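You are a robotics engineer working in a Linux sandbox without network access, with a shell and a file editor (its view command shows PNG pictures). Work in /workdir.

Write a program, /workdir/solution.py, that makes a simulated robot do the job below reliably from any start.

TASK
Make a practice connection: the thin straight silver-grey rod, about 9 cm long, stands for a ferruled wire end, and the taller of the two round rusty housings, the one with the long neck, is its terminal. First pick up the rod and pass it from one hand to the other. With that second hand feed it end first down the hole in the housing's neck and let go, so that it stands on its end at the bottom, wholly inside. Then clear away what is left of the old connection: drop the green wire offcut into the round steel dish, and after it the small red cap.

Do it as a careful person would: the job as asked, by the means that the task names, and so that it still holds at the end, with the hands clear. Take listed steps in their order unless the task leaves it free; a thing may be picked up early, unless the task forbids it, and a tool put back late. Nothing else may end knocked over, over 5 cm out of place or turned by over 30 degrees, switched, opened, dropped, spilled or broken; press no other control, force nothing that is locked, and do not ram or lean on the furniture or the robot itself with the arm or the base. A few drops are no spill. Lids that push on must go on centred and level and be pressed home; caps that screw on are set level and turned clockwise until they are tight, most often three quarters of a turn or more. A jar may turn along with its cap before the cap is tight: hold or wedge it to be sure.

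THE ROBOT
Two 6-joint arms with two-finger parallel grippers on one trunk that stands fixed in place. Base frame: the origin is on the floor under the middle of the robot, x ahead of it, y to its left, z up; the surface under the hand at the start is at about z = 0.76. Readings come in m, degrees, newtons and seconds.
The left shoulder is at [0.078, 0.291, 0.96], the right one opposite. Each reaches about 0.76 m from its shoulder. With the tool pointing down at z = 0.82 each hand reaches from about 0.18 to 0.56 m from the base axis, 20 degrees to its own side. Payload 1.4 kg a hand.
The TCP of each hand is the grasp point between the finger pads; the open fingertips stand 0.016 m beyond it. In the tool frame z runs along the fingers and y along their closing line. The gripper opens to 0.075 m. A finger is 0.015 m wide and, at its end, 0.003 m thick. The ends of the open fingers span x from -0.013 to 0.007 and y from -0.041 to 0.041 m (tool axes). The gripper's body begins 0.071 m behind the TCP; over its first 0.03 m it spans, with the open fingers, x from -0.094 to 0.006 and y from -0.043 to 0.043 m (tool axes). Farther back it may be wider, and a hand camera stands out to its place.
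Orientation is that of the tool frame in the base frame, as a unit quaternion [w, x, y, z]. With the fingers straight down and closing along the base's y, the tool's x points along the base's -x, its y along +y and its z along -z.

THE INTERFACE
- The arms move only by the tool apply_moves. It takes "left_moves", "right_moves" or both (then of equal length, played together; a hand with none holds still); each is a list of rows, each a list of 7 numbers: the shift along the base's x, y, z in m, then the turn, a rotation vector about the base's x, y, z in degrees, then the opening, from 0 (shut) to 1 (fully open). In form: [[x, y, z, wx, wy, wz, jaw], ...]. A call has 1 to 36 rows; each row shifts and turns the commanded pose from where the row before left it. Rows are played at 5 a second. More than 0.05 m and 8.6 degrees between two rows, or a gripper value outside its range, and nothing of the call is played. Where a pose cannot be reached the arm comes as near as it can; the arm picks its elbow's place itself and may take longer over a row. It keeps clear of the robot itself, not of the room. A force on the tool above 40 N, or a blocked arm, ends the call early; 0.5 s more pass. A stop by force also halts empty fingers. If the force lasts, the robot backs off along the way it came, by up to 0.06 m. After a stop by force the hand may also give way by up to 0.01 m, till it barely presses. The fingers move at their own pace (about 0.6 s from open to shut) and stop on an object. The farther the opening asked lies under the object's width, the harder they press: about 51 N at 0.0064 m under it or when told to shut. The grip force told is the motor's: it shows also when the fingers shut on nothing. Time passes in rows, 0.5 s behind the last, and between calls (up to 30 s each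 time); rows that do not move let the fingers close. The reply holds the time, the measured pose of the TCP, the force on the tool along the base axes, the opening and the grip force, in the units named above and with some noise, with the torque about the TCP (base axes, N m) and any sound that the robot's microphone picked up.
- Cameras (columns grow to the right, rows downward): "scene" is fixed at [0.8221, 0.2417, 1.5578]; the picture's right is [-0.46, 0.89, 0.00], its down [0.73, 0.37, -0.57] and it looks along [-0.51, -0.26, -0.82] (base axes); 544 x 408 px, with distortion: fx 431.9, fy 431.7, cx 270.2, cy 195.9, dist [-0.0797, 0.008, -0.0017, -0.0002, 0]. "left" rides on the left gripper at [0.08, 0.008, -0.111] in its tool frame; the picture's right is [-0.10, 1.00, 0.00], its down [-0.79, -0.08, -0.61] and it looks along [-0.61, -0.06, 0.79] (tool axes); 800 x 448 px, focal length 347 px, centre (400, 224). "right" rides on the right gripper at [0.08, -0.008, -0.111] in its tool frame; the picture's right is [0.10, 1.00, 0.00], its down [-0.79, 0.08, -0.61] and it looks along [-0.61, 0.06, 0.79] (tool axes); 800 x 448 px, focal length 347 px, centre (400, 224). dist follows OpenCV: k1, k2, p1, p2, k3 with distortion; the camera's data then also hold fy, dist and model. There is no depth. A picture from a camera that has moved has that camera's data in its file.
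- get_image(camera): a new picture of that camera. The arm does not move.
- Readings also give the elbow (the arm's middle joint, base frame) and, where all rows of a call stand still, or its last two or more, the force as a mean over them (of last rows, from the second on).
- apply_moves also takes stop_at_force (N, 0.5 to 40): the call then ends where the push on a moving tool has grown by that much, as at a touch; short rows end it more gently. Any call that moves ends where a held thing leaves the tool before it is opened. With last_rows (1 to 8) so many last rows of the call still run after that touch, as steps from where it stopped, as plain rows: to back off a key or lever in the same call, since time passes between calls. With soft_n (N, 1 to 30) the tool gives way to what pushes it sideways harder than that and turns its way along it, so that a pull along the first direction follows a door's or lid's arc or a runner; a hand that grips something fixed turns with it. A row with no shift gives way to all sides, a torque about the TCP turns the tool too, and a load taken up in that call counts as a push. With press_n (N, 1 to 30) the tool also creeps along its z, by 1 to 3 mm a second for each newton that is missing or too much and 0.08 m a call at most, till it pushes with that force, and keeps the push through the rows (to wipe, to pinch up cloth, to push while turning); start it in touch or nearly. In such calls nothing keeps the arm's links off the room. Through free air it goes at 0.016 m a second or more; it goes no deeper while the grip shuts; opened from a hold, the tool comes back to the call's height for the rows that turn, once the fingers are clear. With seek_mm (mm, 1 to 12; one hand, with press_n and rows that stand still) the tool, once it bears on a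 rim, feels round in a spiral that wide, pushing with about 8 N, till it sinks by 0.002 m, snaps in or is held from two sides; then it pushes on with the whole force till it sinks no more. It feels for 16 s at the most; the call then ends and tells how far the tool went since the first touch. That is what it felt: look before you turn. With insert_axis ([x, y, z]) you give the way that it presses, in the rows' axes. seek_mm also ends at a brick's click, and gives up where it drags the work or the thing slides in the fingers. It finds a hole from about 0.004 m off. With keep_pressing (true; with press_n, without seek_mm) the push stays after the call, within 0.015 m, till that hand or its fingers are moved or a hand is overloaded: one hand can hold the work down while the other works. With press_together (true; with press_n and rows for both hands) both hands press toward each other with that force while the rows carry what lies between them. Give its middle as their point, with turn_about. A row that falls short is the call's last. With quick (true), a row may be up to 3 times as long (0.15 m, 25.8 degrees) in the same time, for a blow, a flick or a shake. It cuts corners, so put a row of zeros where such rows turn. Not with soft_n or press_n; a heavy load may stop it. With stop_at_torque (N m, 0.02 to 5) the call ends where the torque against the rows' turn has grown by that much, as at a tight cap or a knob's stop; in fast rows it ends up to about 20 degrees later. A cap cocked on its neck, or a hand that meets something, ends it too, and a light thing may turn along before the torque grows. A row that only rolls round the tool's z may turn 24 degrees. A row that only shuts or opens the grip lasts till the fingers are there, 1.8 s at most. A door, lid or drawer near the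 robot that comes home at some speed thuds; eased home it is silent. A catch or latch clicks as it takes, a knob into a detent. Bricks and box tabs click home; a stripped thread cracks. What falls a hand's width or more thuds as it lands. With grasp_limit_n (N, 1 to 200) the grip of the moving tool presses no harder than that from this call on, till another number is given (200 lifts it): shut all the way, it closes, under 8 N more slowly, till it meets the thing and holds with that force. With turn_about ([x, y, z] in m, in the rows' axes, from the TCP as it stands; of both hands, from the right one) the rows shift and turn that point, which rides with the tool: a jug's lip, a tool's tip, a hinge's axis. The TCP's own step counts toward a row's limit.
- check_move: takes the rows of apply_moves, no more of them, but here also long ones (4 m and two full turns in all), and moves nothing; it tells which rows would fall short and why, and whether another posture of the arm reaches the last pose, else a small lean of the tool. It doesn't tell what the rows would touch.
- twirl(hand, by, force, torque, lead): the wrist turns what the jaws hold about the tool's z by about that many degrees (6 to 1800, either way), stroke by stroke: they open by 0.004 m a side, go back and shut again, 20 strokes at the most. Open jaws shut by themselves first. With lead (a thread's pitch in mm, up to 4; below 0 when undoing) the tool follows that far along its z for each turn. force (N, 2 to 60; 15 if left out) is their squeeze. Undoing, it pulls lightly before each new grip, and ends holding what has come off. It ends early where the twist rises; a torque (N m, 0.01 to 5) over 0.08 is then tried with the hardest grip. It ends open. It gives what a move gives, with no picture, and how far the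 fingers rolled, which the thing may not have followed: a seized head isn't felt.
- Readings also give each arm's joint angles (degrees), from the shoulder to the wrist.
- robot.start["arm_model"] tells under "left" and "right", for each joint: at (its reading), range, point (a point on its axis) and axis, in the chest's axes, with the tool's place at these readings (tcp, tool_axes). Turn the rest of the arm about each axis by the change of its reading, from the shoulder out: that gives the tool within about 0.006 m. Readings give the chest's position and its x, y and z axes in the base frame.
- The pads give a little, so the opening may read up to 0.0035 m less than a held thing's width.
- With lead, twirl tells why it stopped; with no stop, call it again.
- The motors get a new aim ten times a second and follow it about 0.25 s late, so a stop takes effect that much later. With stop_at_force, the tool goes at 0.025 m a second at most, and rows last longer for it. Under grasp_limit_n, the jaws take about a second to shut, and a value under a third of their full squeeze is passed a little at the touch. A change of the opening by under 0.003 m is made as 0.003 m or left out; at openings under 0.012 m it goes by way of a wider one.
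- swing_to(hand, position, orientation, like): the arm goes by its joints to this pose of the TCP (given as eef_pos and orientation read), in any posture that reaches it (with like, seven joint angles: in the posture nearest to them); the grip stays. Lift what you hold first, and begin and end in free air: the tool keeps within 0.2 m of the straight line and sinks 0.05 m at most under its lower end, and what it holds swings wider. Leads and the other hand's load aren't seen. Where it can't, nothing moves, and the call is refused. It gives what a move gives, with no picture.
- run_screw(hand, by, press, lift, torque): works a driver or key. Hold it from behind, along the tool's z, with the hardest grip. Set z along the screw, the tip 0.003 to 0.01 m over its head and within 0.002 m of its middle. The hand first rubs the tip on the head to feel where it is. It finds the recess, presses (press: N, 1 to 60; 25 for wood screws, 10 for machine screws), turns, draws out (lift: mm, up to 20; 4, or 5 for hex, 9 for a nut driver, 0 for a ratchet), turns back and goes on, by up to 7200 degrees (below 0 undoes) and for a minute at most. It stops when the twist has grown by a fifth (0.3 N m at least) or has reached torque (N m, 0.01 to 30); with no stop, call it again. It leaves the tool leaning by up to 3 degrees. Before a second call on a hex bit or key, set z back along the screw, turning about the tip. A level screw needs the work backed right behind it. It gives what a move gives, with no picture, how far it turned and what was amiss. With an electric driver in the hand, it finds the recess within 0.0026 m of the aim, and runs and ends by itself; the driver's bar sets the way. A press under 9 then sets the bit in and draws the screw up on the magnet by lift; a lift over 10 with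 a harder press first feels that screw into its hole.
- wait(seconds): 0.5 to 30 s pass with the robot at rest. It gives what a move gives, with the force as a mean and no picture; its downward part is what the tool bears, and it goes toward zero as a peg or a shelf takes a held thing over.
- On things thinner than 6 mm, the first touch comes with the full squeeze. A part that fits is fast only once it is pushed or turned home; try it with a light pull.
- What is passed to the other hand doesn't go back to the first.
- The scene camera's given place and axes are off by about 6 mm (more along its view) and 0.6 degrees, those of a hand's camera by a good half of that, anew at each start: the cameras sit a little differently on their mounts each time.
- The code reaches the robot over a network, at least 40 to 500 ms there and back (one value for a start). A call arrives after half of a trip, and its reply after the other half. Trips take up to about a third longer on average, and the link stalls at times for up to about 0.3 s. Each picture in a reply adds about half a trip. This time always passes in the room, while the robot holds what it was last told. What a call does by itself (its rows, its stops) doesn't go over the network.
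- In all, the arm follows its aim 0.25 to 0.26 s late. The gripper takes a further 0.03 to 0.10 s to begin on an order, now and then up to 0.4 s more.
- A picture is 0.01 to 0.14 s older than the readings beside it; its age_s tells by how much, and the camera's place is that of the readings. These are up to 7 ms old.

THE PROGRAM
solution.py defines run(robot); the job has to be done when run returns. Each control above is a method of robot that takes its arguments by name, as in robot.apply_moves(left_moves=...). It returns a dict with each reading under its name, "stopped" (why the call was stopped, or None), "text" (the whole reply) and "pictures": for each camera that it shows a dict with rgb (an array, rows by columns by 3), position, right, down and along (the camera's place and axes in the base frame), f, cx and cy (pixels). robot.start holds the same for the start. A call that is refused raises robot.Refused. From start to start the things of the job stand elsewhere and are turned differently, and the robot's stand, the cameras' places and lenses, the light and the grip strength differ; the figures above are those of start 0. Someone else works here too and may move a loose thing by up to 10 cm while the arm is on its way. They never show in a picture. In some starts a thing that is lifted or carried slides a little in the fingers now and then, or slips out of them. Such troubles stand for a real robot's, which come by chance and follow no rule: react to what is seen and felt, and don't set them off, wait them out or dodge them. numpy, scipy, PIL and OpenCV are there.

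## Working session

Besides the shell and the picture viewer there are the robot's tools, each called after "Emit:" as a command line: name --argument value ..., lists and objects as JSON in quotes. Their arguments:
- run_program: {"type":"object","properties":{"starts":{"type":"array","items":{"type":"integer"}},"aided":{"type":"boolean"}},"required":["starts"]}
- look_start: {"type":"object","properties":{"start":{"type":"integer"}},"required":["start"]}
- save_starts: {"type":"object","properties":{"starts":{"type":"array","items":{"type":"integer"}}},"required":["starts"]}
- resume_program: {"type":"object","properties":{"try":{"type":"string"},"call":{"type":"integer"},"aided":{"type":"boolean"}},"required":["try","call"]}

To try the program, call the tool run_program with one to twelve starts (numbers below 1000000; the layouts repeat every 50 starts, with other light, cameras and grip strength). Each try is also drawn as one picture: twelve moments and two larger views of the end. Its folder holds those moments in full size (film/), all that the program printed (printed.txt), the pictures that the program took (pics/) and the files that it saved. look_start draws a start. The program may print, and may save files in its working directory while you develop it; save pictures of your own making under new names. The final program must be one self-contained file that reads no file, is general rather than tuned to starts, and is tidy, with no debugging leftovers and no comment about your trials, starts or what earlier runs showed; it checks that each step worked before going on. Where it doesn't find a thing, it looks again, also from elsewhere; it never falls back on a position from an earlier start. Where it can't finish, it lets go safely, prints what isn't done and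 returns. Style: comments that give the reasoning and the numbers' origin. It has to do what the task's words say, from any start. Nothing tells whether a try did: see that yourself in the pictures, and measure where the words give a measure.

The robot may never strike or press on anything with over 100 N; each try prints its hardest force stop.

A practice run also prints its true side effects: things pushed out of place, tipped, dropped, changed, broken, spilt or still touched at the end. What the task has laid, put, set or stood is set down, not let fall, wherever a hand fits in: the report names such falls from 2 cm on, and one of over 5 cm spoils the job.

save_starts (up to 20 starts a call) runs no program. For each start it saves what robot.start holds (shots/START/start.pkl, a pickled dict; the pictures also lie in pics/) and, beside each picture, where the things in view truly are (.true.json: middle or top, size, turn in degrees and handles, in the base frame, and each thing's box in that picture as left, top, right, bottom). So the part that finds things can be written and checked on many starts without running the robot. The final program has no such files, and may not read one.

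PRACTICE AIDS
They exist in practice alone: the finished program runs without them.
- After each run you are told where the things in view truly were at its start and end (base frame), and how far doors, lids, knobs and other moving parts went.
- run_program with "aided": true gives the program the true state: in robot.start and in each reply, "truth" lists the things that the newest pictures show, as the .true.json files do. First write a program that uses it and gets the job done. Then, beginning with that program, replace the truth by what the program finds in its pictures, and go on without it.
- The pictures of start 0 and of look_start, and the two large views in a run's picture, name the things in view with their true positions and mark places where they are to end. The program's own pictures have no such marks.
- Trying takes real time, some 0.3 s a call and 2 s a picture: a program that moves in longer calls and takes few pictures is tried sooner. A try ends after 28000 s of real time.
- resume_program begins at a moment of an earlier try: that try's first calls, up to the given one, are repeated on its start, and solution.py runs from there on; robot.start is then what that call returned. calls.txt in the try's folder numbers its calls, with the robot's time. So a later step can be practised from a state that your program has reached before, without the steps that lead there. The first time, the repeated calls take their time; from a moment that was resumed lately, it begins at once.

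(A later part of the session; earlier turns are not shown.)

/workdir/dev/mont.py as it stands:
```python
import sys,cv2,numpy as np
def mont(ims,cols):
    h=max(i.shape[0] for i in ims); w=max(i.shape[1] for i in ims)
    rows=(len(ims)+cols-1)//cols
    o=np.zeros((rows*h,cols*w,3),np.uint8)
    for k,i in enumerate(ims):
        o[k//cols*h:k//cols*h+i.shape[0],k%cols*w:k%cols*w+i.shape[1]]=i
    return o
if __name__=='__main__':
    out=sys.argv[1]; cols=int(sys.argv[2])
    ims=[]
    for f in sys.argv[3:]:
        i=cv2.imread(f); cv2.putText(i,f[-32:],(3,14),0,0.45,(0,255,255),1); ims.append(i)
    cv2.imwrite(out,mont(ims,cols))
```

Emit:
run_program --starts '[11,18,5,6,4,7,8,10,12,14,15,16]' --aided true

```text
start 11: the program ran to its end; ended at 403 s after 176 calls; force stops 0; side effects: none; picture: runs/011_start11/film.png
truly, at the start (base frame, m): welding rod stub middle [0.409, -0.189, 0.762], turned 150.0 degrees; green wire offcut middle [0.642, 0.122, 0.762], turned -3.0 degrees; steel parts dish middle [0.4, 0.1, 0.781], turned -90.0 degrees; red thread cap middle [0.43, -0.089, 0.768], turned 56.0 degrees; nut middle [0.38, 0.14, 0.778], turned -90.0 degrees; nut middle [0.4, 0.08, 0.778], turned -90.0 degrees; tall bearing housing middle [0.56, 0.0, 0.819], turned -90.0 degrees; yellow cold chisel middle [0.621, -0.185, 0.771], turned 62.0 degrees
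truly, at the end (base frame, m): tall housing bush top [0.56, 0.0, 0.76], turned -115.0 degrees; green wire offcut middle [0.396, 0.091, 0.776], turned 95.0 degrees; steel parts dish middle [0.4, 0.1, 0.781], turned -90.0 degrees; red thread cap middle [0.434, 0.127, 0.782], turned -35.0 degrees; nut middle [0.38, 0.14, 0.778], turned -90.0 degrees; nut middle [0.4, 0.08, 0.778], turned -90.0 degrees; lattice gate middle [0.476, -0.636, 1.183], turned to 0.0 degrees (shut 32.0, open -35.0); slatted gate leaf middle [0.364, -0.691, 1.186], turned to 0.0 degrees (shut 0.0, open 170.0); short bearing housing middle [0.605, 0.411, 0.794], turned -43.0 degrees; yellow cold chisel middle [0.621, -0.185, 0.771], turned 62.0 degrees
truly, parts that move: lattice gate turns from 32 (shut) to -35 (open) degrees: 0 at the start, 0 to 0 on the way, 0 at the end; slatted gate leaf turns from 0 (shut) to 170 (open) degrees: 0 at the start, 0 to 0 on the way, 0 at the end
Done.
[real s 415 pictures 40 ]

start 18: the program ran to its end; ended at 307 s after 159 calls; force stops 0; side effects: none; picture: runs/011_start18/film.png
truly, at the start (base frame, m): welding rod stub middle [0.469, -0.171, 0.762], turned 81.0 degrees; green wire offcut middle [0.674, 0.23, 0.762], turned 168.0 degrees; steel parts dish middle [0.45, 0.1, 0.781], turned -90.0 degrees; red thread cap middle [0.493, -0.047, 0.768], turned -63.0 degrees; nut middle [0.43, 0.14, 0.778], turned -90.0 degrees; nut middle [0.45, 0.08, 0.778], turned -90.0 degrees; slatted gate leaf middle [0.414, -0.691, 1.186], turned to 0.0 degrees (shut 0.0, open 170.0); lattice gate middle [0.527, -0.636, 1.183], turned to 0.0 degrees (shut 32.0, open -35.0); tall bearing housing middle [0.61, 0.0, 0.819], turned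 -90.0 degrees
truly, at the end (base frame, m): tall housing bush top [0.61, 0.0, 0.76], turned -115.0 degrees; green wire offcut middle [0.449, 0.092, 0.776], turned 100.0 degrees; steel parts dish middle [0.45, 0.1, 0.781], turned -90.0 degrees; red thread cap middle [0.469, 0.135, 0.782], turned -113.0 degrees; nut middle [0.43, 0.14, 0.778], turned -90.0 degrees; nut middle [0.45, 0.08, 0.778], turned -90.0 degrees; slatted gate leaf middle [0.414, -0.691, 1.186], turned to 0.0 degrees (shut 0.0, open 170.0); lattice gate middle [0.527, -0.636, 1.183], turned to 0.0 degrees (shut 32.0, open -35.0); short bearing housing middle [0.655, 0.411, 0.794], turned -43.0 degrees
truly, parts that move: slatted gate leaf turns from 0 (shut) to 170 (open) degrees: 0 at the start, 0 to 0 on the way, 0 at the end; lattice gate turns from 32 (shut) to -35 (open) degrees: 0 at the start, 0 to 0 on the way, 0 at the end
Done.
[real s 354 pictures 37 ]

start 5: the program ran to its end; ended at 284 s after 157 calls; force stops 0; side effects: none; picture: runs/011_start5/film.png
truly, at the start (base frame, m): welding rod stub middle [0.593, -0.099, 0.762], turned 89.0 degrees; tall housing bush top [0.61, 0.05, 0.76], turned -115.0 degrees; green wire offcut middle [0.575, 0.175, 0.762], turned -170.0 degrees; steel parts dish middle [0.434, 0.155, 0.781], turned -173.0 degrees; red thread cap middle [0.367, -0.004, 0.768], turned 9.0 degrees; nut middle [0.414, 0.152, 0.778], turned -173.0 degrees; nut middle [0.471, 0.18, 0.778], turned -173.0 degrees; slatted gate leaf middle [0.414, -0.641, 1.186], turned to 0.0 degrees (shut 0.0, open 170.0); lattice gate middle [0.527, -0.586, 1.183], turned to 0.0 degrees (shut 32.0, open -35.0); tall bearing housing middle [0.61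, 0.05, 0.819], turned -90.0 degrees; rusty wire offcut middle [0.661, -0.485, 0.761], turned -112.0 degrees; swarf crumb middle [0.665, -0.459, 0.762], turned 10.0 degrees
truly, at the end (base frame, m): tall housing bush top [0.61, 0.05, 0.76], turned -115.0 degrees; green wire offcut middle [0.43, 0.121, 0.776], turned 95.0 degrees; steel parts dish middle [0.434, 0.155, 0.781], turned -173.0 degrees; red thread cap middle [0.425, 0.184, 0.782], turned 40.0 degrees; nut middle [0.414, 0.152, 0.778], turned -173.0 degrees; nut middle [0.471, 0.18, 0.778], turned -173.0 degrees; slatted gate leaf middle [0.414, -0.641, 1.186], turned to 0.0 degrees (shut 0.0, open 170.0); lattice gate middle [0.527, -0.586, 1.183], turned to 0.0 degrees (shut 32.0, open -35.0)
truly, parts that move: slatted gate leaf turns from 0 (shut) to 170 (open) degrees: 0 at the start, 0 to 0 on the way, 0 at the end; lattice gate turns from 32 (shut) to -35 (open) degrees: 0 at the start, 0 to 0 on the way, 0 at the end
Done.
[real s 307 pictures 37 ]

start 6: the program ran to its end; ended at 323 s after 168 calls; force stops 0; side effects: none; picture: runs/011_start6/film.png
truly, at the start (base frame, m): welding rod stub middle [0.409, -0.068, 0.762], turned 43.0 degrees; green wire offcut middle [0.598, 0.085, 0.762], turned 167.0 degrees; steel parts dish middle [0.4, 0.05, 0.781], turned -90.0 degrees; red thread cap middle [0.43, -0.192, 0.768], turned 67.0 degrees; nut middle [0.38, 0.09, 0.778], turned -90.0 degrees; nut middle [0.4, 0.03, 0.778], turned -90.0 degrees; tall bearing housing middle [0.56, -0.05, 0.819], turned -90.0 degrees; yellow cold chisel middle [0.621, -0.235, 0.771], turned 62.0 degrees; short bearing housing middle [0.605, 0.361, 0.794], turned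 -43.0 degrees
truly, at the end (base frame, m): green wire offcut middle [0.391, 0.037, 0.776], turned 178.0 degrees; steel parts dish middle [0.4, 0.05, 0.781], turned -90.0 degrees; red thread cap middle [0.431, 0.055, 0.782], turned 86.0 degrees; nut middle [0.38, 0.09, 0.778], turned -90.0 degrees; short bearing housing middle [0.605, 0.361, 0.794], turned -43.0 degrees; nut middle [0.4, 0.03, 0.778], turned -90.0 degrees; yellow cold chisel middle [0.621, -0.235, 0.771], turned 62.0 degrees; lattice gate middle [0.476, -0.686, 1.183], turned to 0.0 degrees (shut 32.0, open -35.0)
truly, parts that move: lattice gate turns from 32 (shut) to -35 (open) degrees: 0 at the start, 0 to 0 on the way, 0 at the end; slatted gate leaf turns from 0 (shut) to 170 (open) degrees: 0 at the start, 0 to 0 on the way, 0 at the end
Done.
[real s 369 pictures 39 ]

start 4: the program ran to its end; ended at 364 s after 168 calls; force stops 0; side effects: none; picture: runs/011_start4/film.png
truly, at the start (base frame, m): welding rod stub middle [0.359, -0.189, 0.762], turned -147.0 degrees; green wire offcut middle [0.554, 0.17, 0.762], turned 76.0 degrees; steel parts dish middle [0.341, 0.071, 0.781], turned 75.0 degrees; red thread cap middle [0.354, -0.064, 0.768], turned 1.0 degrees; nut middle [0.346, 0.09, 0.778], turned 75.0 degrees; nut middle [0.35, 0.027, 0.778], turned 75.0 degrees; tall bearing housing middle [0.56, -0.05, 0.819], turned -90.0 degrees; yellow cold chisel middle [0.621, -0.235, 0.771], turned 62.0 degrees
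truly, at the end (base frame, m): green wire offcut middle [0.337, 0.051, 0.776], turned 70.0 degrees; steel parts dish middle [0.341, 0.071, 0.781], turned 75.0 degrees; red thread cap middle [0.309, 0.105, 0.782], turned -50.0 degrees; nut middle [0.346, 0.09, 0.778], turned 75.0 degrees; nut middle [0.35, 0.027, 0.778], turned 75.0 degrees; short bearing housing middle [0.605, 0.361, 0.794], turned -43.0 degrees; yellow cold chisel middle [0.621, -0.235, 0.771], turned 62.0 degrees; lattice gate middle [0.476, -0.686, 1.183], turned to 0.0 degrees (shut 32.0, open -35.0)
truly, parts that move: lattice gate turns from 32 (shut) to -35 (open) degrees: 0 at the start, 0 to 0 on the way, 0 at the end
Setback: the left arm stopped: a pose was out of its reach.
Done.
[real s 398 pictures 37 ]

start 7: the program ran to its end; ended at 285 s after 164 calls; force stops 0; side effects: none; picture: runs/011_start7/film.png
truly, at the start (base frame, m): welding rod stub middle [0.441, -0.157, 0.762], turned -38.0 degrees; green wire offcut middle [0.538, 0.221, 0.762], turned 94.0 degrees; steel parts dish middle [0.375, 0.168, 0.781], turned 81.0 degrees; red thread cap middle [0.401, 0.019, 0.768], turned -29.0 degrees; nut middle [0.378, 0.188, 0.778], turned 81.0 degrees; nut middle [0.389, 0.125, 0.778], turned 81.0 degrees; slatted gate leaf middle [0.364, -0.641, 1.186], turned to 0.0 degrees (shut 0.0, open 170.0); lattice gate middle [0.477, -0.586, 1.183], turned to 0.0 degrees (shut 32.0, open -35.0); tall bearing housing middle [0.56, 0.05, 0.819], turned -90.0 degrees; rusty wire offcut middle [0.611, -0.485, 0.761], turned -112.0 degrees; swarf crumb middle [0.615, -0.459, 0.762], turned 10.0 degrees; rusty wire offcut middle [0.628, -0.514, 0.761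], turned -134.0 degrees; steel wire offcut middle [0.646, -0.473, 0.761], turned -167.0 degrees; rusty wire offcut middle [0.658, -0.479, 0.761], turned -146.0 degrees
truly, at the end (base frame, m): tall housing bush top [0.56, 0.05, 0.76], turned -115.0 degrees; green wire offcut middle [0.375, 0.14, 0.776], turned 95.0 degrees; steel parts dish middle [0.375, 0.168, 0.781], turned 81.0 degrees; red thread cap middle [0.349, 0.196, 0.782], turned -29.0 degrees; nut middle [0.378, 0.188, 0.778], turned 81.0 degrees; nut middle [0.389, 0.125, 0.778], turned 81.0 degrees; slatted gate leaf middle [0.364, -0.641, 1.186], turned to 0.0 degrees (shut 0.0, open 170.0); lattice gate middle [0.477, -0.586, 1.183], turned to 0.0 degrees (shut 32.0, open -35.0); short bearing housing middle [0.605, 0.461, 0.794], turned -43.0 degrees; swarf crumb middle [0.615, -0.459, 0.762], turned 10.0 degrees
truly, parts that move: slatted gate leaf turns from 0 (shut) to 170 (open) degrees: 0 at the start, 0 to 0 on the way, 0 at the end; lattice gate turns from 32 (shut) to -35 (open) degrees: 0 at the start, 0 to 0 on the way, 0 at the end
Done.
[real s 334 pictures 37 ]

start 8: the program ran to its end; ended at 306 s after 154 calls; force stops 0; side effects: none; picture: runs/011_start8/film.png
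truly, at the start (base frame, m): welding rod stub middle [0.38, -0.127, 0.762], turned -43.0 degrees; tall housing bush top [0.56, 0.0, 0.76], turned -115.0 degrees; green wire offcut middle [0.591, 0.207, 0.762], turned 20.0 degrees; steel parts dish middle [0.394, 0.128, 0.781], turned 8.0 degrees; red thread cap middle [0.391, -0.012, 0.768], turned -100.0 degrees; nut middle [0.357, 0.102, 0.778], turned 8.0 degrees; nut middle [0.414, 0.131, 0.778], turned 8.0 degrees; tall bearing housing middle [0.56, 0.0, 0.819], turned -90.0 degrees; yellow cold chisel middle [0.621, -0.185, 0.771], turned 62.0 degrees
truly, at the end (base frame, m): tall housing bush top [0.56, 0.0, 0.76], turned -115.0 degrees; green wire offcut middle [0.373, 0.136, 0.776], turned 19.0 degrees; steel parts dish middle [0.394, 0.128, 0.781], turned 8.0 degrees; red thread cap middle [0.415, 0.094, 0.782], turned -122.0 degrees; nut middle [0.357, 0.102, 0.778], turned 8.0 degrees; nut middle [0.414, 0.131, 0.778], turned 8.0 degrees; lattice gate middle [0.476, -0.636, 1.183], turned to 0.0 degrees (shut 32.0, open -35.0); slatted gate leaf middle [0.364, -0.691, 1.186], turned to 0.0 degrees (shut 0.0, open 170.0); short bearing housing middle [0.605, 0.411, 0.794], turned -43.0 degrees; yellow cold chisel middle [0.621, -0.185, 0.771], turned 62.0 degrees
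truly, parts that move: lattice gate turns from 32 (shut) to -35 (open) degrees: 0 at the start, 0 to 0 on the way, 0 at the end; slatted gate leaf turns from 0 (shut) to 170 (open) degrees: 0 at the start, 0 to 0 on the way, 0 at the end
Done.
[real s 351 pictures 37 ]

start 10: the program ran to its end; ended at 286 s after 160 calls; force stops 0; side effects: none; picture: runs/011_start10/film.png
truly, at the start (base frame, m): welding rod stub middle [0.477, -0.143, 0.762], turned 150.0 degrees; green wire offcut middle [0.483, 0.24, 0.762], turned 17.0 degrees; steel parts dish middle [0.336, 0.146, 0.781], turned -140.0 degrees; red thread cap middle [0.434, -0.028, 0.768], turned 122.0 degrees; nut middle [0.321, 0.133, 0.778], turned -140.0 degrees; nut middle [0.353, 0.187, 0.778], turned -140.0 degrees; slatted gate leaf middle [0.364, -0.691, 1.186], turned to 0.0 degrees (shut 0.0, open 170.0); lattice gate middle [0.476, -0.636, 1.183], turned to 0.0 degrees (shut 32.0, open -35.0); tall bearing housing middle [0.56, 0.0, 0.819], turned -90.0 degrees; swarf crumb middle [0.615, -0.509, 0.762], turned 10.0 degrees; steel wire offcut middle [0.646, -0.523, 0.761], turned -167.0 degrees; short bearing housing middle [0.605, 0.411, 0.794], turned -43.0 degrees
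truly, at the end (base frame, m): tall housing bush top [0.56, 0.0, 0.76], turned -115.0 degrees; green wire offcut middle [0.333, 0.149, 0.776], turned 78.0 degrees; steel parts dish middle [0.336, 0.146, 0.781], turned -140.0 degrees; red thread cap middle [0.347, 0.11, 0.782], turned 109.0 degrees; nut middle [0.353, 0.187, 0.778], turned -140.0 degrees; nut middle [0.321, 0.133, 0.778], turned -140.0 degrees; short bearing housing middle [0.605, 0.411, 0.794], turned -43.0 degrees; lattice gate middle [0.476, -0.636, 1.183], turned to 0.0 degrees (shut 32.0, open -35.0); slatted gate leaf middle [0.364, -0.691, 1.186], turned to 0.0 degrees (shut 0.0, open 170.0); yellow cold chisel middle [0.621, -0.185, 0.771], turned 62.0 degrees
truly, parts that move: slatted gate leaf turns from 0 (shut) to 170 (open) degrees: 0 at the start, 0 to 0 on the way, 0 at the end; lattice gate turns from 32 (shut) to -35 (open) degrees: 0 at the start, 0 to 0 on the way, 0 at the end
Done.
[real s 339 pictures 38 ]

start 12: the program ran to its end; ended at 333 s after 160 calls; force stops 0; side effects: none; picture: runs/011_start12/film.png
truly, at the start (base frame, m): welding rod stub middle [0.492, -0.216, 0.762], turned 84.0 degrees; green wire offcut middle [0.515, 0.171, 0.762], turned 142.0 degrees; steel parts dish middle [0.366, 0.124, 0.781], turned 79.0 degrees; red thread cap middle [0.399, -0.097, 0.768], turned 129.0 degrees; nut middle [0.37, 0.144, 0.778], turned 79.0 degrees; nut middle [0.378, 0.081, 0.778], turned 79.0 degrees; slatted gate leaf middle [0.364, -0.691, 1.186], turned to 0.0 degrees (shut 0.0, open 170.0); lattice gate middle [0.476, -0.636, 1.183], turned to 0.0 degrees (shut 32.0, open -35.0); tall bearing housing middle [0.56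, 0.0, 0.819], turned -90.0 degrees; swarf crumb middle [0.615, -0.509, 0.762], turned 10.0 degrees; rusty wire offcut middle [0.611, -0.535, 0.761], turned -112.0 degrees; rusty wire offcut middle [0.628, -0.564, 0.761], turned -134.0 degrees; short bearing housing middle [0.605, 0.411, 0.794], turned -43.0 degrees; steel wire offcut middle [0.646, -0.523, 0.761], turned -167.0 degrees
truly, at the end (base frame, m): tall housing bush top [0.56, 0.0, 0.76], turned -115.0 degrees; green wire offcut middle [0.337, 0.113, 0.776], turned 13.0 degrees; steel parts dish middle [0.366, 0.124, 0.781], turned 79.0 degrees; red thread cap middle [0.393, 0.114, 0.782], turned 159.0 degrees; nut middle [0.37, 0.144, 0.778], turned 79.0 degrees; nut middle [0.378, 0.081, 0.778], turned 79.0 degrees; lattice gate middle [0.476, -0.636, 1.183], turned to 0.0 degrees (shut 32.0, open -35.0); slatted gate leaf middle [0.364, -0.691, 1.186], turned to 0.0 degrees (shut 0.0, open 170.0); short bearing housing middle [0.605, 0.411, 0.794], turned -43.0 degrees; yellow cold chisel middle [0.621, -0.185, 0.771], turned 62.0 degrees
truly, parts that move: slatted gate leaf turns from 0 (shut) to 170 (open) degrees: 0 at the start, 0 to 0 on the way, 0 at the end; lattice gate turns from 32 (shut) to -35 (open) degrees: 0 at the start, 0 to 0 on the way, 0 at the end
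Done.
[real s 368 pictures 37 ]

start 14: the program ran to its end; ended at 304 s after 169 calls; force stops 0; side effects: none; picture: runs/011_start14/film.png
truly, at the start (base frame, m): welding rod stub middle [0.365, -0.155, 0.762], turned -77.0 degrees; green wire offcut middle [0.553, 0.137, 0.762], turned 50.0 degrees; steel parts dish middle [0.344, 0.105, 0.781], turned 39.0 degrees; red thread cap middle [0.292, -0.037, 0.768], turned -120.0 degrees; nut middle [0.359, 0.118, 0.778], turned 39.0 degrees; nut middle [0.326, 0.064, 0.778], turned 39.0 degrees; slatted gate leaf middle [0.364, -0.691, 1.186], turned to 0.0 degrees (shut 0.0, open 170.0); lattice gate middle [0.477, -0.636, 1.183], turned to 0.0 degrees (shut 32.0, open -35.0); tall bearing housing middle [0.56, 0.0, 0.819], turned -90.0 degrees; swarf crumb middle [0.615, -0.509, 0.762], turned 10.0 degrees; rusty wire offcut middle [0.611, -0.535, 0.761], turned -112.0 degrees; rusty wire offcut middle [0.628, -0.564, 0.761], turned -134.0 degrees
truly, at the end (base frame, m): tall housing bush top [0.56, 0.0, 0.76], turned -115.0 degrees; green wire offcut middle [0.328, 0.141, 0.776], turned -86.0 degrees; steel parts dish middle [0.344, 0.105, 0.781], turned 39.0 degrees; red thread cap middle [0.36, 0.076, 0.782], turned -120.0 degrees; nut middle [0.359, 0.118, 0.778], turned 39.0 degrees; nut middle [0.326, 0.064, 0.778], turned 39.0 degrees; lattice gate middle [0.477, -0.636, 1.183], turned to 0.0 degrees (shut 32.0, open -35.0); short bearing housing middle [0.605, 0.411, 0.794], turned -43.0 degrees; slatted gate leaf middle [0.364, -0.691, 1.186], turned to 0.0 degrees (shut 0.0, open 170.0); yellow cold chisel middle [0.621, -0.185, 0.771], turned 62.0 degrees
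truly, parts that move: slatted gate leaf turns from 0 (shut) to 170 (open) degrees: 0 at the start, 0 to 0 on the way, 0 at the end; lattice gate turns from 32 (shut) to -35 (open) degrees: 0 at the start, 0 to 0 on the way, 0 at the end
Done.
[real s 361 pictures 39 ]

start 15: the program ran to its end; ended at 284 s after 159 calls; force stops 0; side effects: none; picture: runs/011_start15/film.png
truly, at the start (base frame, m): welding rod stub middle [0.475, -0.213, 0.762], turned 77.0 degrees; green wire offcut middle [0.524, 0.246, 0.762], turned 166.0 degrees; steel parts dish middle [0.37, 0.167, 0.781], turned -163.0 degrees; red thread cap middle [0.371, -0.033, 0.768], turned 164.0 degrees; nut middle [0.351, 0.161, 0.778], turned -163.0 degrees; nut middle [0.402, 0.198, 0.778], turned -163.0 degrees; slatted gate leaf middle [0.364, -0.641, 1.186], turned to 0.0 degrees (shut 0.0, open 170.0); lattice gate middle [0.476, -0.586, 1.183], turned to 0.0 degrees (shut 32.0, open -35.0); tall bearing housing middle [0.56, 0.05, 0.819], turned -90.0 degrees; swarf crumb middle [0.605, -0.51, 0.762], turned 60.0 degrees; rusty wire offcut middle [0.611, -0.485, 0.761], turned -112.0 degrees; swarf crumb middle [0.615, -0.459, 0.762], turned 10.0 degrees; short bearing housing middle [0.605, 0.461, 0.794], turned -43.0 degrees; rusty wire offcut middle [0.628, -0.514, 0.761], turned -134.0 degrees; steel wire offcut middle [0.646, -0.473, 0.761], turned -167.0 degrees; rusty wire offcut middle [0.658, -0.479, 0.761], turned -146.0 degrees
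truly, at the end (base frame, m): tall housing bush top [0.56, 0.05, 0.76], turned -115.0 degrees; green wire offcut middle [0.347, 0.189, 0.776], turned 174.0 degrees; steel parts dish middle [0.37, 0.167, 0.781], turned -163.0 degrees; red thread cap middle [0.392, 0.156, 0.782], turned -167.0 degrees; nut middle [0.402, 0.198, 0.778], turned -163.0 degrees; nut middle [0.351, 0.161, 0.778], turned -163.0 degrees; slatted gate leaf middle [0.364, -0.641, 1.186], turned to 0.0 degrees (shut 0.0, open 170.0); lattice gate middle [0.476, -0.586, 1.183], turned to 0.0 degrees (shut 32.0, open -35.0); short bearing housing middle [0.605, 0.461, 0.794], turned -43.0 degrees; swarf crumb middle [0.615, -0.459, 0.762], turned 10.0 degrees; rusty wire offcut middle [0.611, -0.485, 0.761], turned -112.0 degrees
truly, parts that move: slatted gate leaf turns from 0 (shut) to 170 (open) degrees: 0 at the start, 0 to 0 on the way, 0 at the end; lattice gate turns from 32 (shut) to -35 (open) degrees: 0 at the start, 0 to 0 on the way, 0 at the end
Done.
[real s 328 pictures 37 ]

start 16: the program ran to its end; ended at 302 s after 167 calls; force stops 0; side effects: none; picture: runs/011_start16/film.png
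truly, at the start (base frame, m): welding rod stub middle [0.459, -0.287, 0.762], turned -167.0 degrees; tall housing bush top [0.56, -0.05, 0.76], turned -115.0 degrees; green wire offcut middle [0.472, 0.093, 0.762], turned 134.0 degrees; steel parts dish middle [0.33, 0.078, 0.781], turned -82.0 degrees; red thread cap middle [0.365, -0.158, 0.768], turned -123.0 degrees; nut middle [0.305, 0.115, 0.778], turned -82.0 degrees; nut middle [0.333, 0.058, 0.778], turned -82.0 degrees; slatted gate leaf middle [0.364, -0.741, 1.186], turned to 0.0 degrees (shut 0.0, open 170.0); lattice gate middle [0.476, -0.686, 1.183], turned to 0.0 degrees (shut 32.0, open -35.0); tall bearing housing middle [0.56, -0.05, 0.819], turned -90.0 degrees
truly, at the end (base frame, m): tall housing bush top [0.56, -0.05, 0.76], turned -115.0 degrees; green wire offcut middle [0.327, 0.067, 0.776], turned 88.0 degrees; steel parts dish middle [0.33, 0.078, 0.781], turned -82.0 degrees; red thread cap middle [0.346, 0.11, 0.782], turned -75.0 degrees; nut middle [0.305, 0.115, 0.778], turned -82.0 degrees; nut middle [0.333, 0.058, 0.778], turned -82.0 degrees; short bearing housing middle [0.605, 0.361, 0.794], turned -43.0 degrees; yellow cold chisel middle [0.621, -0.235, 0.771], turned 62.0 degrees; lattice gate middle [0.476, -0.686, 1.183], turned to 0.0 degrees (shut 32.0, open -35.0)
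truly, parts that move: slatted gate leaf turns from 0 (shut) to 170 (open) degrees: 0 at the start, 0 to 0 on the way, 0 at the end; lattice gate turns from 32 (shut) to -35 (open) degrees: 0 at the start, 0 to 0 on the way, 0 at the end
Setback: the dish is no longer where it was seen.
Done.
[real s 350 pictures 41 ]
```

```bash
cd /workdir; cat runs/011_start4/trace.txt; cat runs/011_start16/trace.txt; grep -h "bore\|dish" runs/011_*/trace.txt | cut -c1-150; cat dev/lib.py
```

```text
[48 t112 v16] settle: right miss [ 1.5  0.9 -6.5] F [-0.3, 1.7, 7.3]
[49 t113 v16] grip: right to 0.000 f200: gap 0.0029 force 52.7 z -0.0015
[50 t115 v16] pick: rod right p[ 0.366 -0.185  0.813] h33 s0 t-1 m48 root [-31.3  -0.   13.5] tip [54.8  0.  13.5] gap 0.0029
[50 t115 v16] meeting: 2.3 p[0.47  0.1   0.868] h-64 s14 t-16 m15 wanted [-5.8  0.   3.2] [48.9  0.  68.4]
[54 v16] Setback: the left arm stopped: a pose was out of its reach.
[56 t138 v16] meeting: 2.3 p[0.47  0.1   0.868] h-64 s14 t-16 m15 wanted [-5.8  0.   3.2] [48.9  0.  68.4]
[66 t157 v19] inspect: right root [-32.    0.   14.5] tip [53.   0.  14.5] gap 0.0029 err [ 0.3  0.9 -0.3]
[66 t157 v19] taking: 1.1 p[0.436 0.142 0.864] h78 s-68 t-6 m17
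[77 t177 v20] grip: left to 0.000 f200: gap 0.0032 force 52.8 z 0.0790
[80 t186 v20] hand_over: root [-6.8  0.   2.4] tip [47.9  0.  67.4] gap 0.0032
[90 t206 v23] inspect: left root [-4.6  0.   2.8] tip [50.2  0.  67.8] gap 0.0032 err [-1.3  0.4 -1.2]
[92 t213 v23] settle: left miss [-0.2 -2.9 -0.8] F [6.4, -4.7, 0.9]
[95 v24]   bore True [ 0.0006 -0.0017  0.    ] 1.7411947
[100 t225 v24] grip: left to 0.009 f200: gap 0.0086 force 0.0 z 0.1061
[105 v25]   bore left True 12.482913009280214 0.9332242
[119 t270 v28] settle: left miss [ 2.4 -0.4  1.7] F [-8.3, 2.0, -0.8]
[120 t272 v28] settle: left miss [ 1.9  0.7 -6.8] F [-13.8, 3.4, 5.0]
[121 t274 v28] grip: left to 0.000 f20: gap 0.0032 force 53.5 z -0.0008
[122 t276 v28] pick: green wire left p[0.556 0.178 0.813] h-23 s-0 t12 m13 root [40.4 -8.3  5.8] tip [-36.4 -13.7  22.2] gap 0.0032
[125 t281 v29] lowering: 2.1 p[0.343 0.064 0.802] h-20 s-0 t10 m54
[128 v30]   dish True [-0.0019  0.0032  0.    ]
[152 t330 v34] grip: right to 0.000 f6: gap 0.031 force 7.2 z 0.0022
[153 t332 v34] pick: red cap right p[ 0.353 -0.066  0.816] h10 s-1 t2 m46 root [ 1.  -0.  11.8] tip [ 1.  -0.  11.8] gap 0.031
[156 t337 v35] lowering: 4.3 p[0.309 0.103 0.804] h-40 s0 t0 m21
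[159 v36]   dish False [0. 0. 0.]
[168 v37] Done.
[48 t94 v16] settle: right miss [ 0.3  0.  -7.6] F [-0.7, 0.6, 5.9]
[49 t95 v16] grip: right to 0.000 f200: gap 0.003 force 50.5 z -0.0005
[50 t97 v16] pick: rod right p[ 0.471 -0.286  0.813] h13 s0 t3 m26 root [-31.1   0.   15.5] tip [54.7 -0.  11. ] gap 0.003
[50 t97 v16] meeting: 2.0 p[ 0.379 -0.098  0.841] h-79 s-11 t-43 m31 wanted [-5.8  0.   3.2] [48.9  0.  68.4]
[60 t116 v19] inspect: right root [-28.9   0.   15.6] tip [55.9  0.   9.7] gap 0.003 err [ 1.  -0.  -0.2]
[60 t116 v19] taking: 0.3 p[ 0.368 -0.052  0.871] h33 s-39 t17 m32
[67 t127 v20] grip: left to 0.000 f200: gap 0.0036 force 49.5 z 0.0940
[70 t135 v20] hand_over: root [-5.4 -0.   2.4] tip [49.6 -0.  67.2] gap 0.0033
[80 t150 v23] inspect: left root [-3.2  0.   2.9] tip [51.8  0.  67.7] gap 0.0033 err [ 0.3 -0.1 -1. ]
[85 v24]   bore True [ 0.0007 -0.0007  0.    ] 1.9021091
[89 t164 v24] grip: left to 0.009 f200: gap 0.0086 force 0.1 z 0.0961
[94 v25]   bore left True 12.729129387293968 0.67448115
[108 t202 v28] settle: left miss [ 1.4  0.1 -7.1] F [1.3, -1.1, 3.9]
[109 t205 v28] grip: left to 0.000 f20: gap 0.0033 force 20.3 z -0.0012
[110 t207 v28] pick: green wire left p[0.467 0.103 0.812] h34 s0 t2 m36 root [-37.5 -13.   15.3] tip [40.8 -9.2 11.2] gap 0.0033
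[119 v31] Setback: the dish is no longer where it was seen.
[126 t232 v33] lowering: 2.0 p[0.334 0.083 0.802] h-0 s0 t0 m50
[129 v34]   dish True [-0.0023  0.0001  0.    ]
[150 t270 v38] grip: right to 0.000 f6: gap 0.0314 force 4.7 z 0.0014
[151 t272 v38] pick: red cap right p[ 0.364 -0.159  0.816] h21 s0 t3 m38 root [ 1.  -0.  11.8] tip [ 1.  -0.  11.8] gap 0.0314
[154 t277 v39] lowering: 3.9 p[0.35  0.104 0.803] h60 s0 t20 m34
[157 v40]   dish False [0. 0. 0.]
[159 t286 v40] settle: right miss [2.8 1.5 3.9] F [-8.7, -9.2, 0.3]
[167 v41] Done.
[89 v24]   bore True [ 0.0003 -0.0008  0.    ] 1.8127918
[97 v25]   bore left True 18.258962124529518 0.81164813
[121 v31]   dish True [0.0006 0.0021 0.    ]
[151 v37]   dish False [0. 0. 0.]
[91 v24]   bore True [ 0.0007 -0.0004  0.    ] 1.9776125
[99 v25]   bore left True 19.081186629401014 0.39457417
[103 v26]   bore left True 15.244426840820527 0.18435192
[107 v27]   bore left True 17.82457364120899 0.25145984
[112 v28]   bore right True 17.036550077525686 0.58192134
[135 v33]   dish True [-0.001  -0.0004  0.    ]
[166 v39]   dish False [0. 0. 0.]
[89 v24]   bore True [ 0.0007 -0.0006  0.    ] 1.7358327
[99 v25]   bore left True 16.853127807607997 0.77770495
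[122 v30]   dish True [-0.0014 -0.0001  0.    ]
[151 v36]   dish False [0. 0. 0.]
[90 v24]   bore True [ 0.0008 -0.0011  0.    ] 1.790024
[100 v25]   bore left True 17.39582517539958 1.0367775
[126 v31]   dish True [-0.0022  0.001   0.    ]
[159 v38]   dish False [0. 0. 0.]
[87 v24]   bore True [ 0.0007 -0.0004  0.    ] 1.8445644
[96 v25]   bore left True 16.91508957772174 0.90296507
[117 v30]   dish True [-0.0033 -0.0005  0.    ]
[149 v36]   dish False [0. 0. 0.]
[85 v24]   bore True [ 0.0007 -0.0007  0.    ] 1.9021091
[94 v25]   bore left True 12.729129387293968 0.67448115
[119 v31] Setback: the dish is no longer where it was seen.
[129 v34]   dish True [-0.0023  0.0001  0.    ]
[157 v40]   dish False [0. 0. 0.]
[87 v24]   bore True [ 0.0006 -0.0013  0.    ] 1.7445221
[96 v25]   bore left True 11.855513445930795 0.62172365
[117 v30]   dish True [ 0.0016 -0.0021  0.    ]
[149 v36]   dish False [0. 0. 0.]
[95 v24]   bore True [ 0.0006 -0.0017  0.    ] 1.7411947
[105 v25]   bore left True 12.482913009280214 0.9332242
[128 v30]   dish True [-0.0019  0.0032  0.    ]
[159 v36]   dish False [0. 0. 0.]
[86 v24]   bore True [ 0.0004 -0.0009  0.    ] 1.7077188
[94 v25]   bore left True 17.972744018046516 1.529901
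[117 v30]   dish True [ 0.0017 -0.0011  0.    ]
[148 v36]   dish False [0. 0. 0.]
[90 v24]   bore True [0.0013 0.0006 0.    ] 1.2225876
[98 v25]   bore right True 12.929527490680023 2.1096861
[121 v30]   dish True [-0.0003 -0.0003  0.    ]
[158 v38]   dish False [0. 0. 0.]
[89 v24]   bore True [-0.0001 -0.001   0.    ] 1.8123827
[99 v25]   bore left True 17.47469809982266 0.8891785
[122 v30]   dish True [-0.0032  0.0006  0.    ]
[154 v36]   dish True [-0.0034  0.0041  0.    ]
[86 v24]   bore True [-0.0007  0.0006  0.    ] 1.6982586
[95 v25]   bore left True 18.03853191246833 1.0764334
[116 v30]   dish True [ 0.003  -0.0012  0.    ]
[145 v36]   dish False [0. 0. 0.]
import glob,sys,pickle,os
src=''.join(open(f).read() for f in sorted(glob.glob('/workdir/dev/parts/*.py')))
open('/tmp/whole.py','w').write(src)
exec(compile(src,'/tmp/whole.py','exec'))
np.set_printoptions(linewidth=200,suppress=True,precision=3)
def quat(q): return Rotation.from_quat([q[1],q[2],q[3],q[0]]).as_matrix()
from mont import mont
def load(run):
    D=pickle.load(open(f'/workdir/runs/{run}/log.pkl','rb')); V=[]
    arms={h:Arm(h,D['start']) for h in HANDS}
    for d in D['views']:
        v=View.__new__(View); v.__dict__.update(d); v.rgb=cv2.imdecode(d['png'],1); v.reading=None
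        if 'rd' in d:
            v.reading=Reading.__new__(Reading); v.reading.__dict__.update(d['rd']); v.reading.arm=arms[v.camera]
        if v.bench_colour is None: v.learn_bench_colour()
        v.bare=v.bare_bench().astype(np.uint8); V.append(v)
    D['V']=V; D['arms']=arms
    return D
def bgr(v): return np.ascontiguousarray(v.rgb[...,::-1])
import json
def truths(s):
    th={}
    for c in ['scene','left','right']:
        for t in json.load(open(f'/workdir/shots/{s%50}/pics/000_{c}.true.json'))['things']:
            for k,n in (('rod','welding'),('wire','green wire'),('dish','parts dish'),('cap','red thread'),('housing','tall bearing')):
                if n in t['name']: th.setdefault(k,t)
    return th
TOURS=['005_start0']+[f'006_start{s}' for s in (1,7,9,13,16,20,25,29)]
find_note=[]
def redo(D,n=14):
    S=Survey(D['arms'])
    for v in D['V'][:n]:
        v.bench_colour=None; S.add(v)
    for h,i in(('left',4),('right',9)):
        if h in D['tips']: S.fingertips[h]=(D['V'][i],FINGERTIPS,D['tips'][h])
    S.calibrate(); return S
def tour(r):
    D=load(r)
    for v,(p,t) in zip(D['V'],pickle.load(open('/workdir/dev/poses.pkl','rb'))[r]): v.pose,v.tool=p,t
    return D
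```

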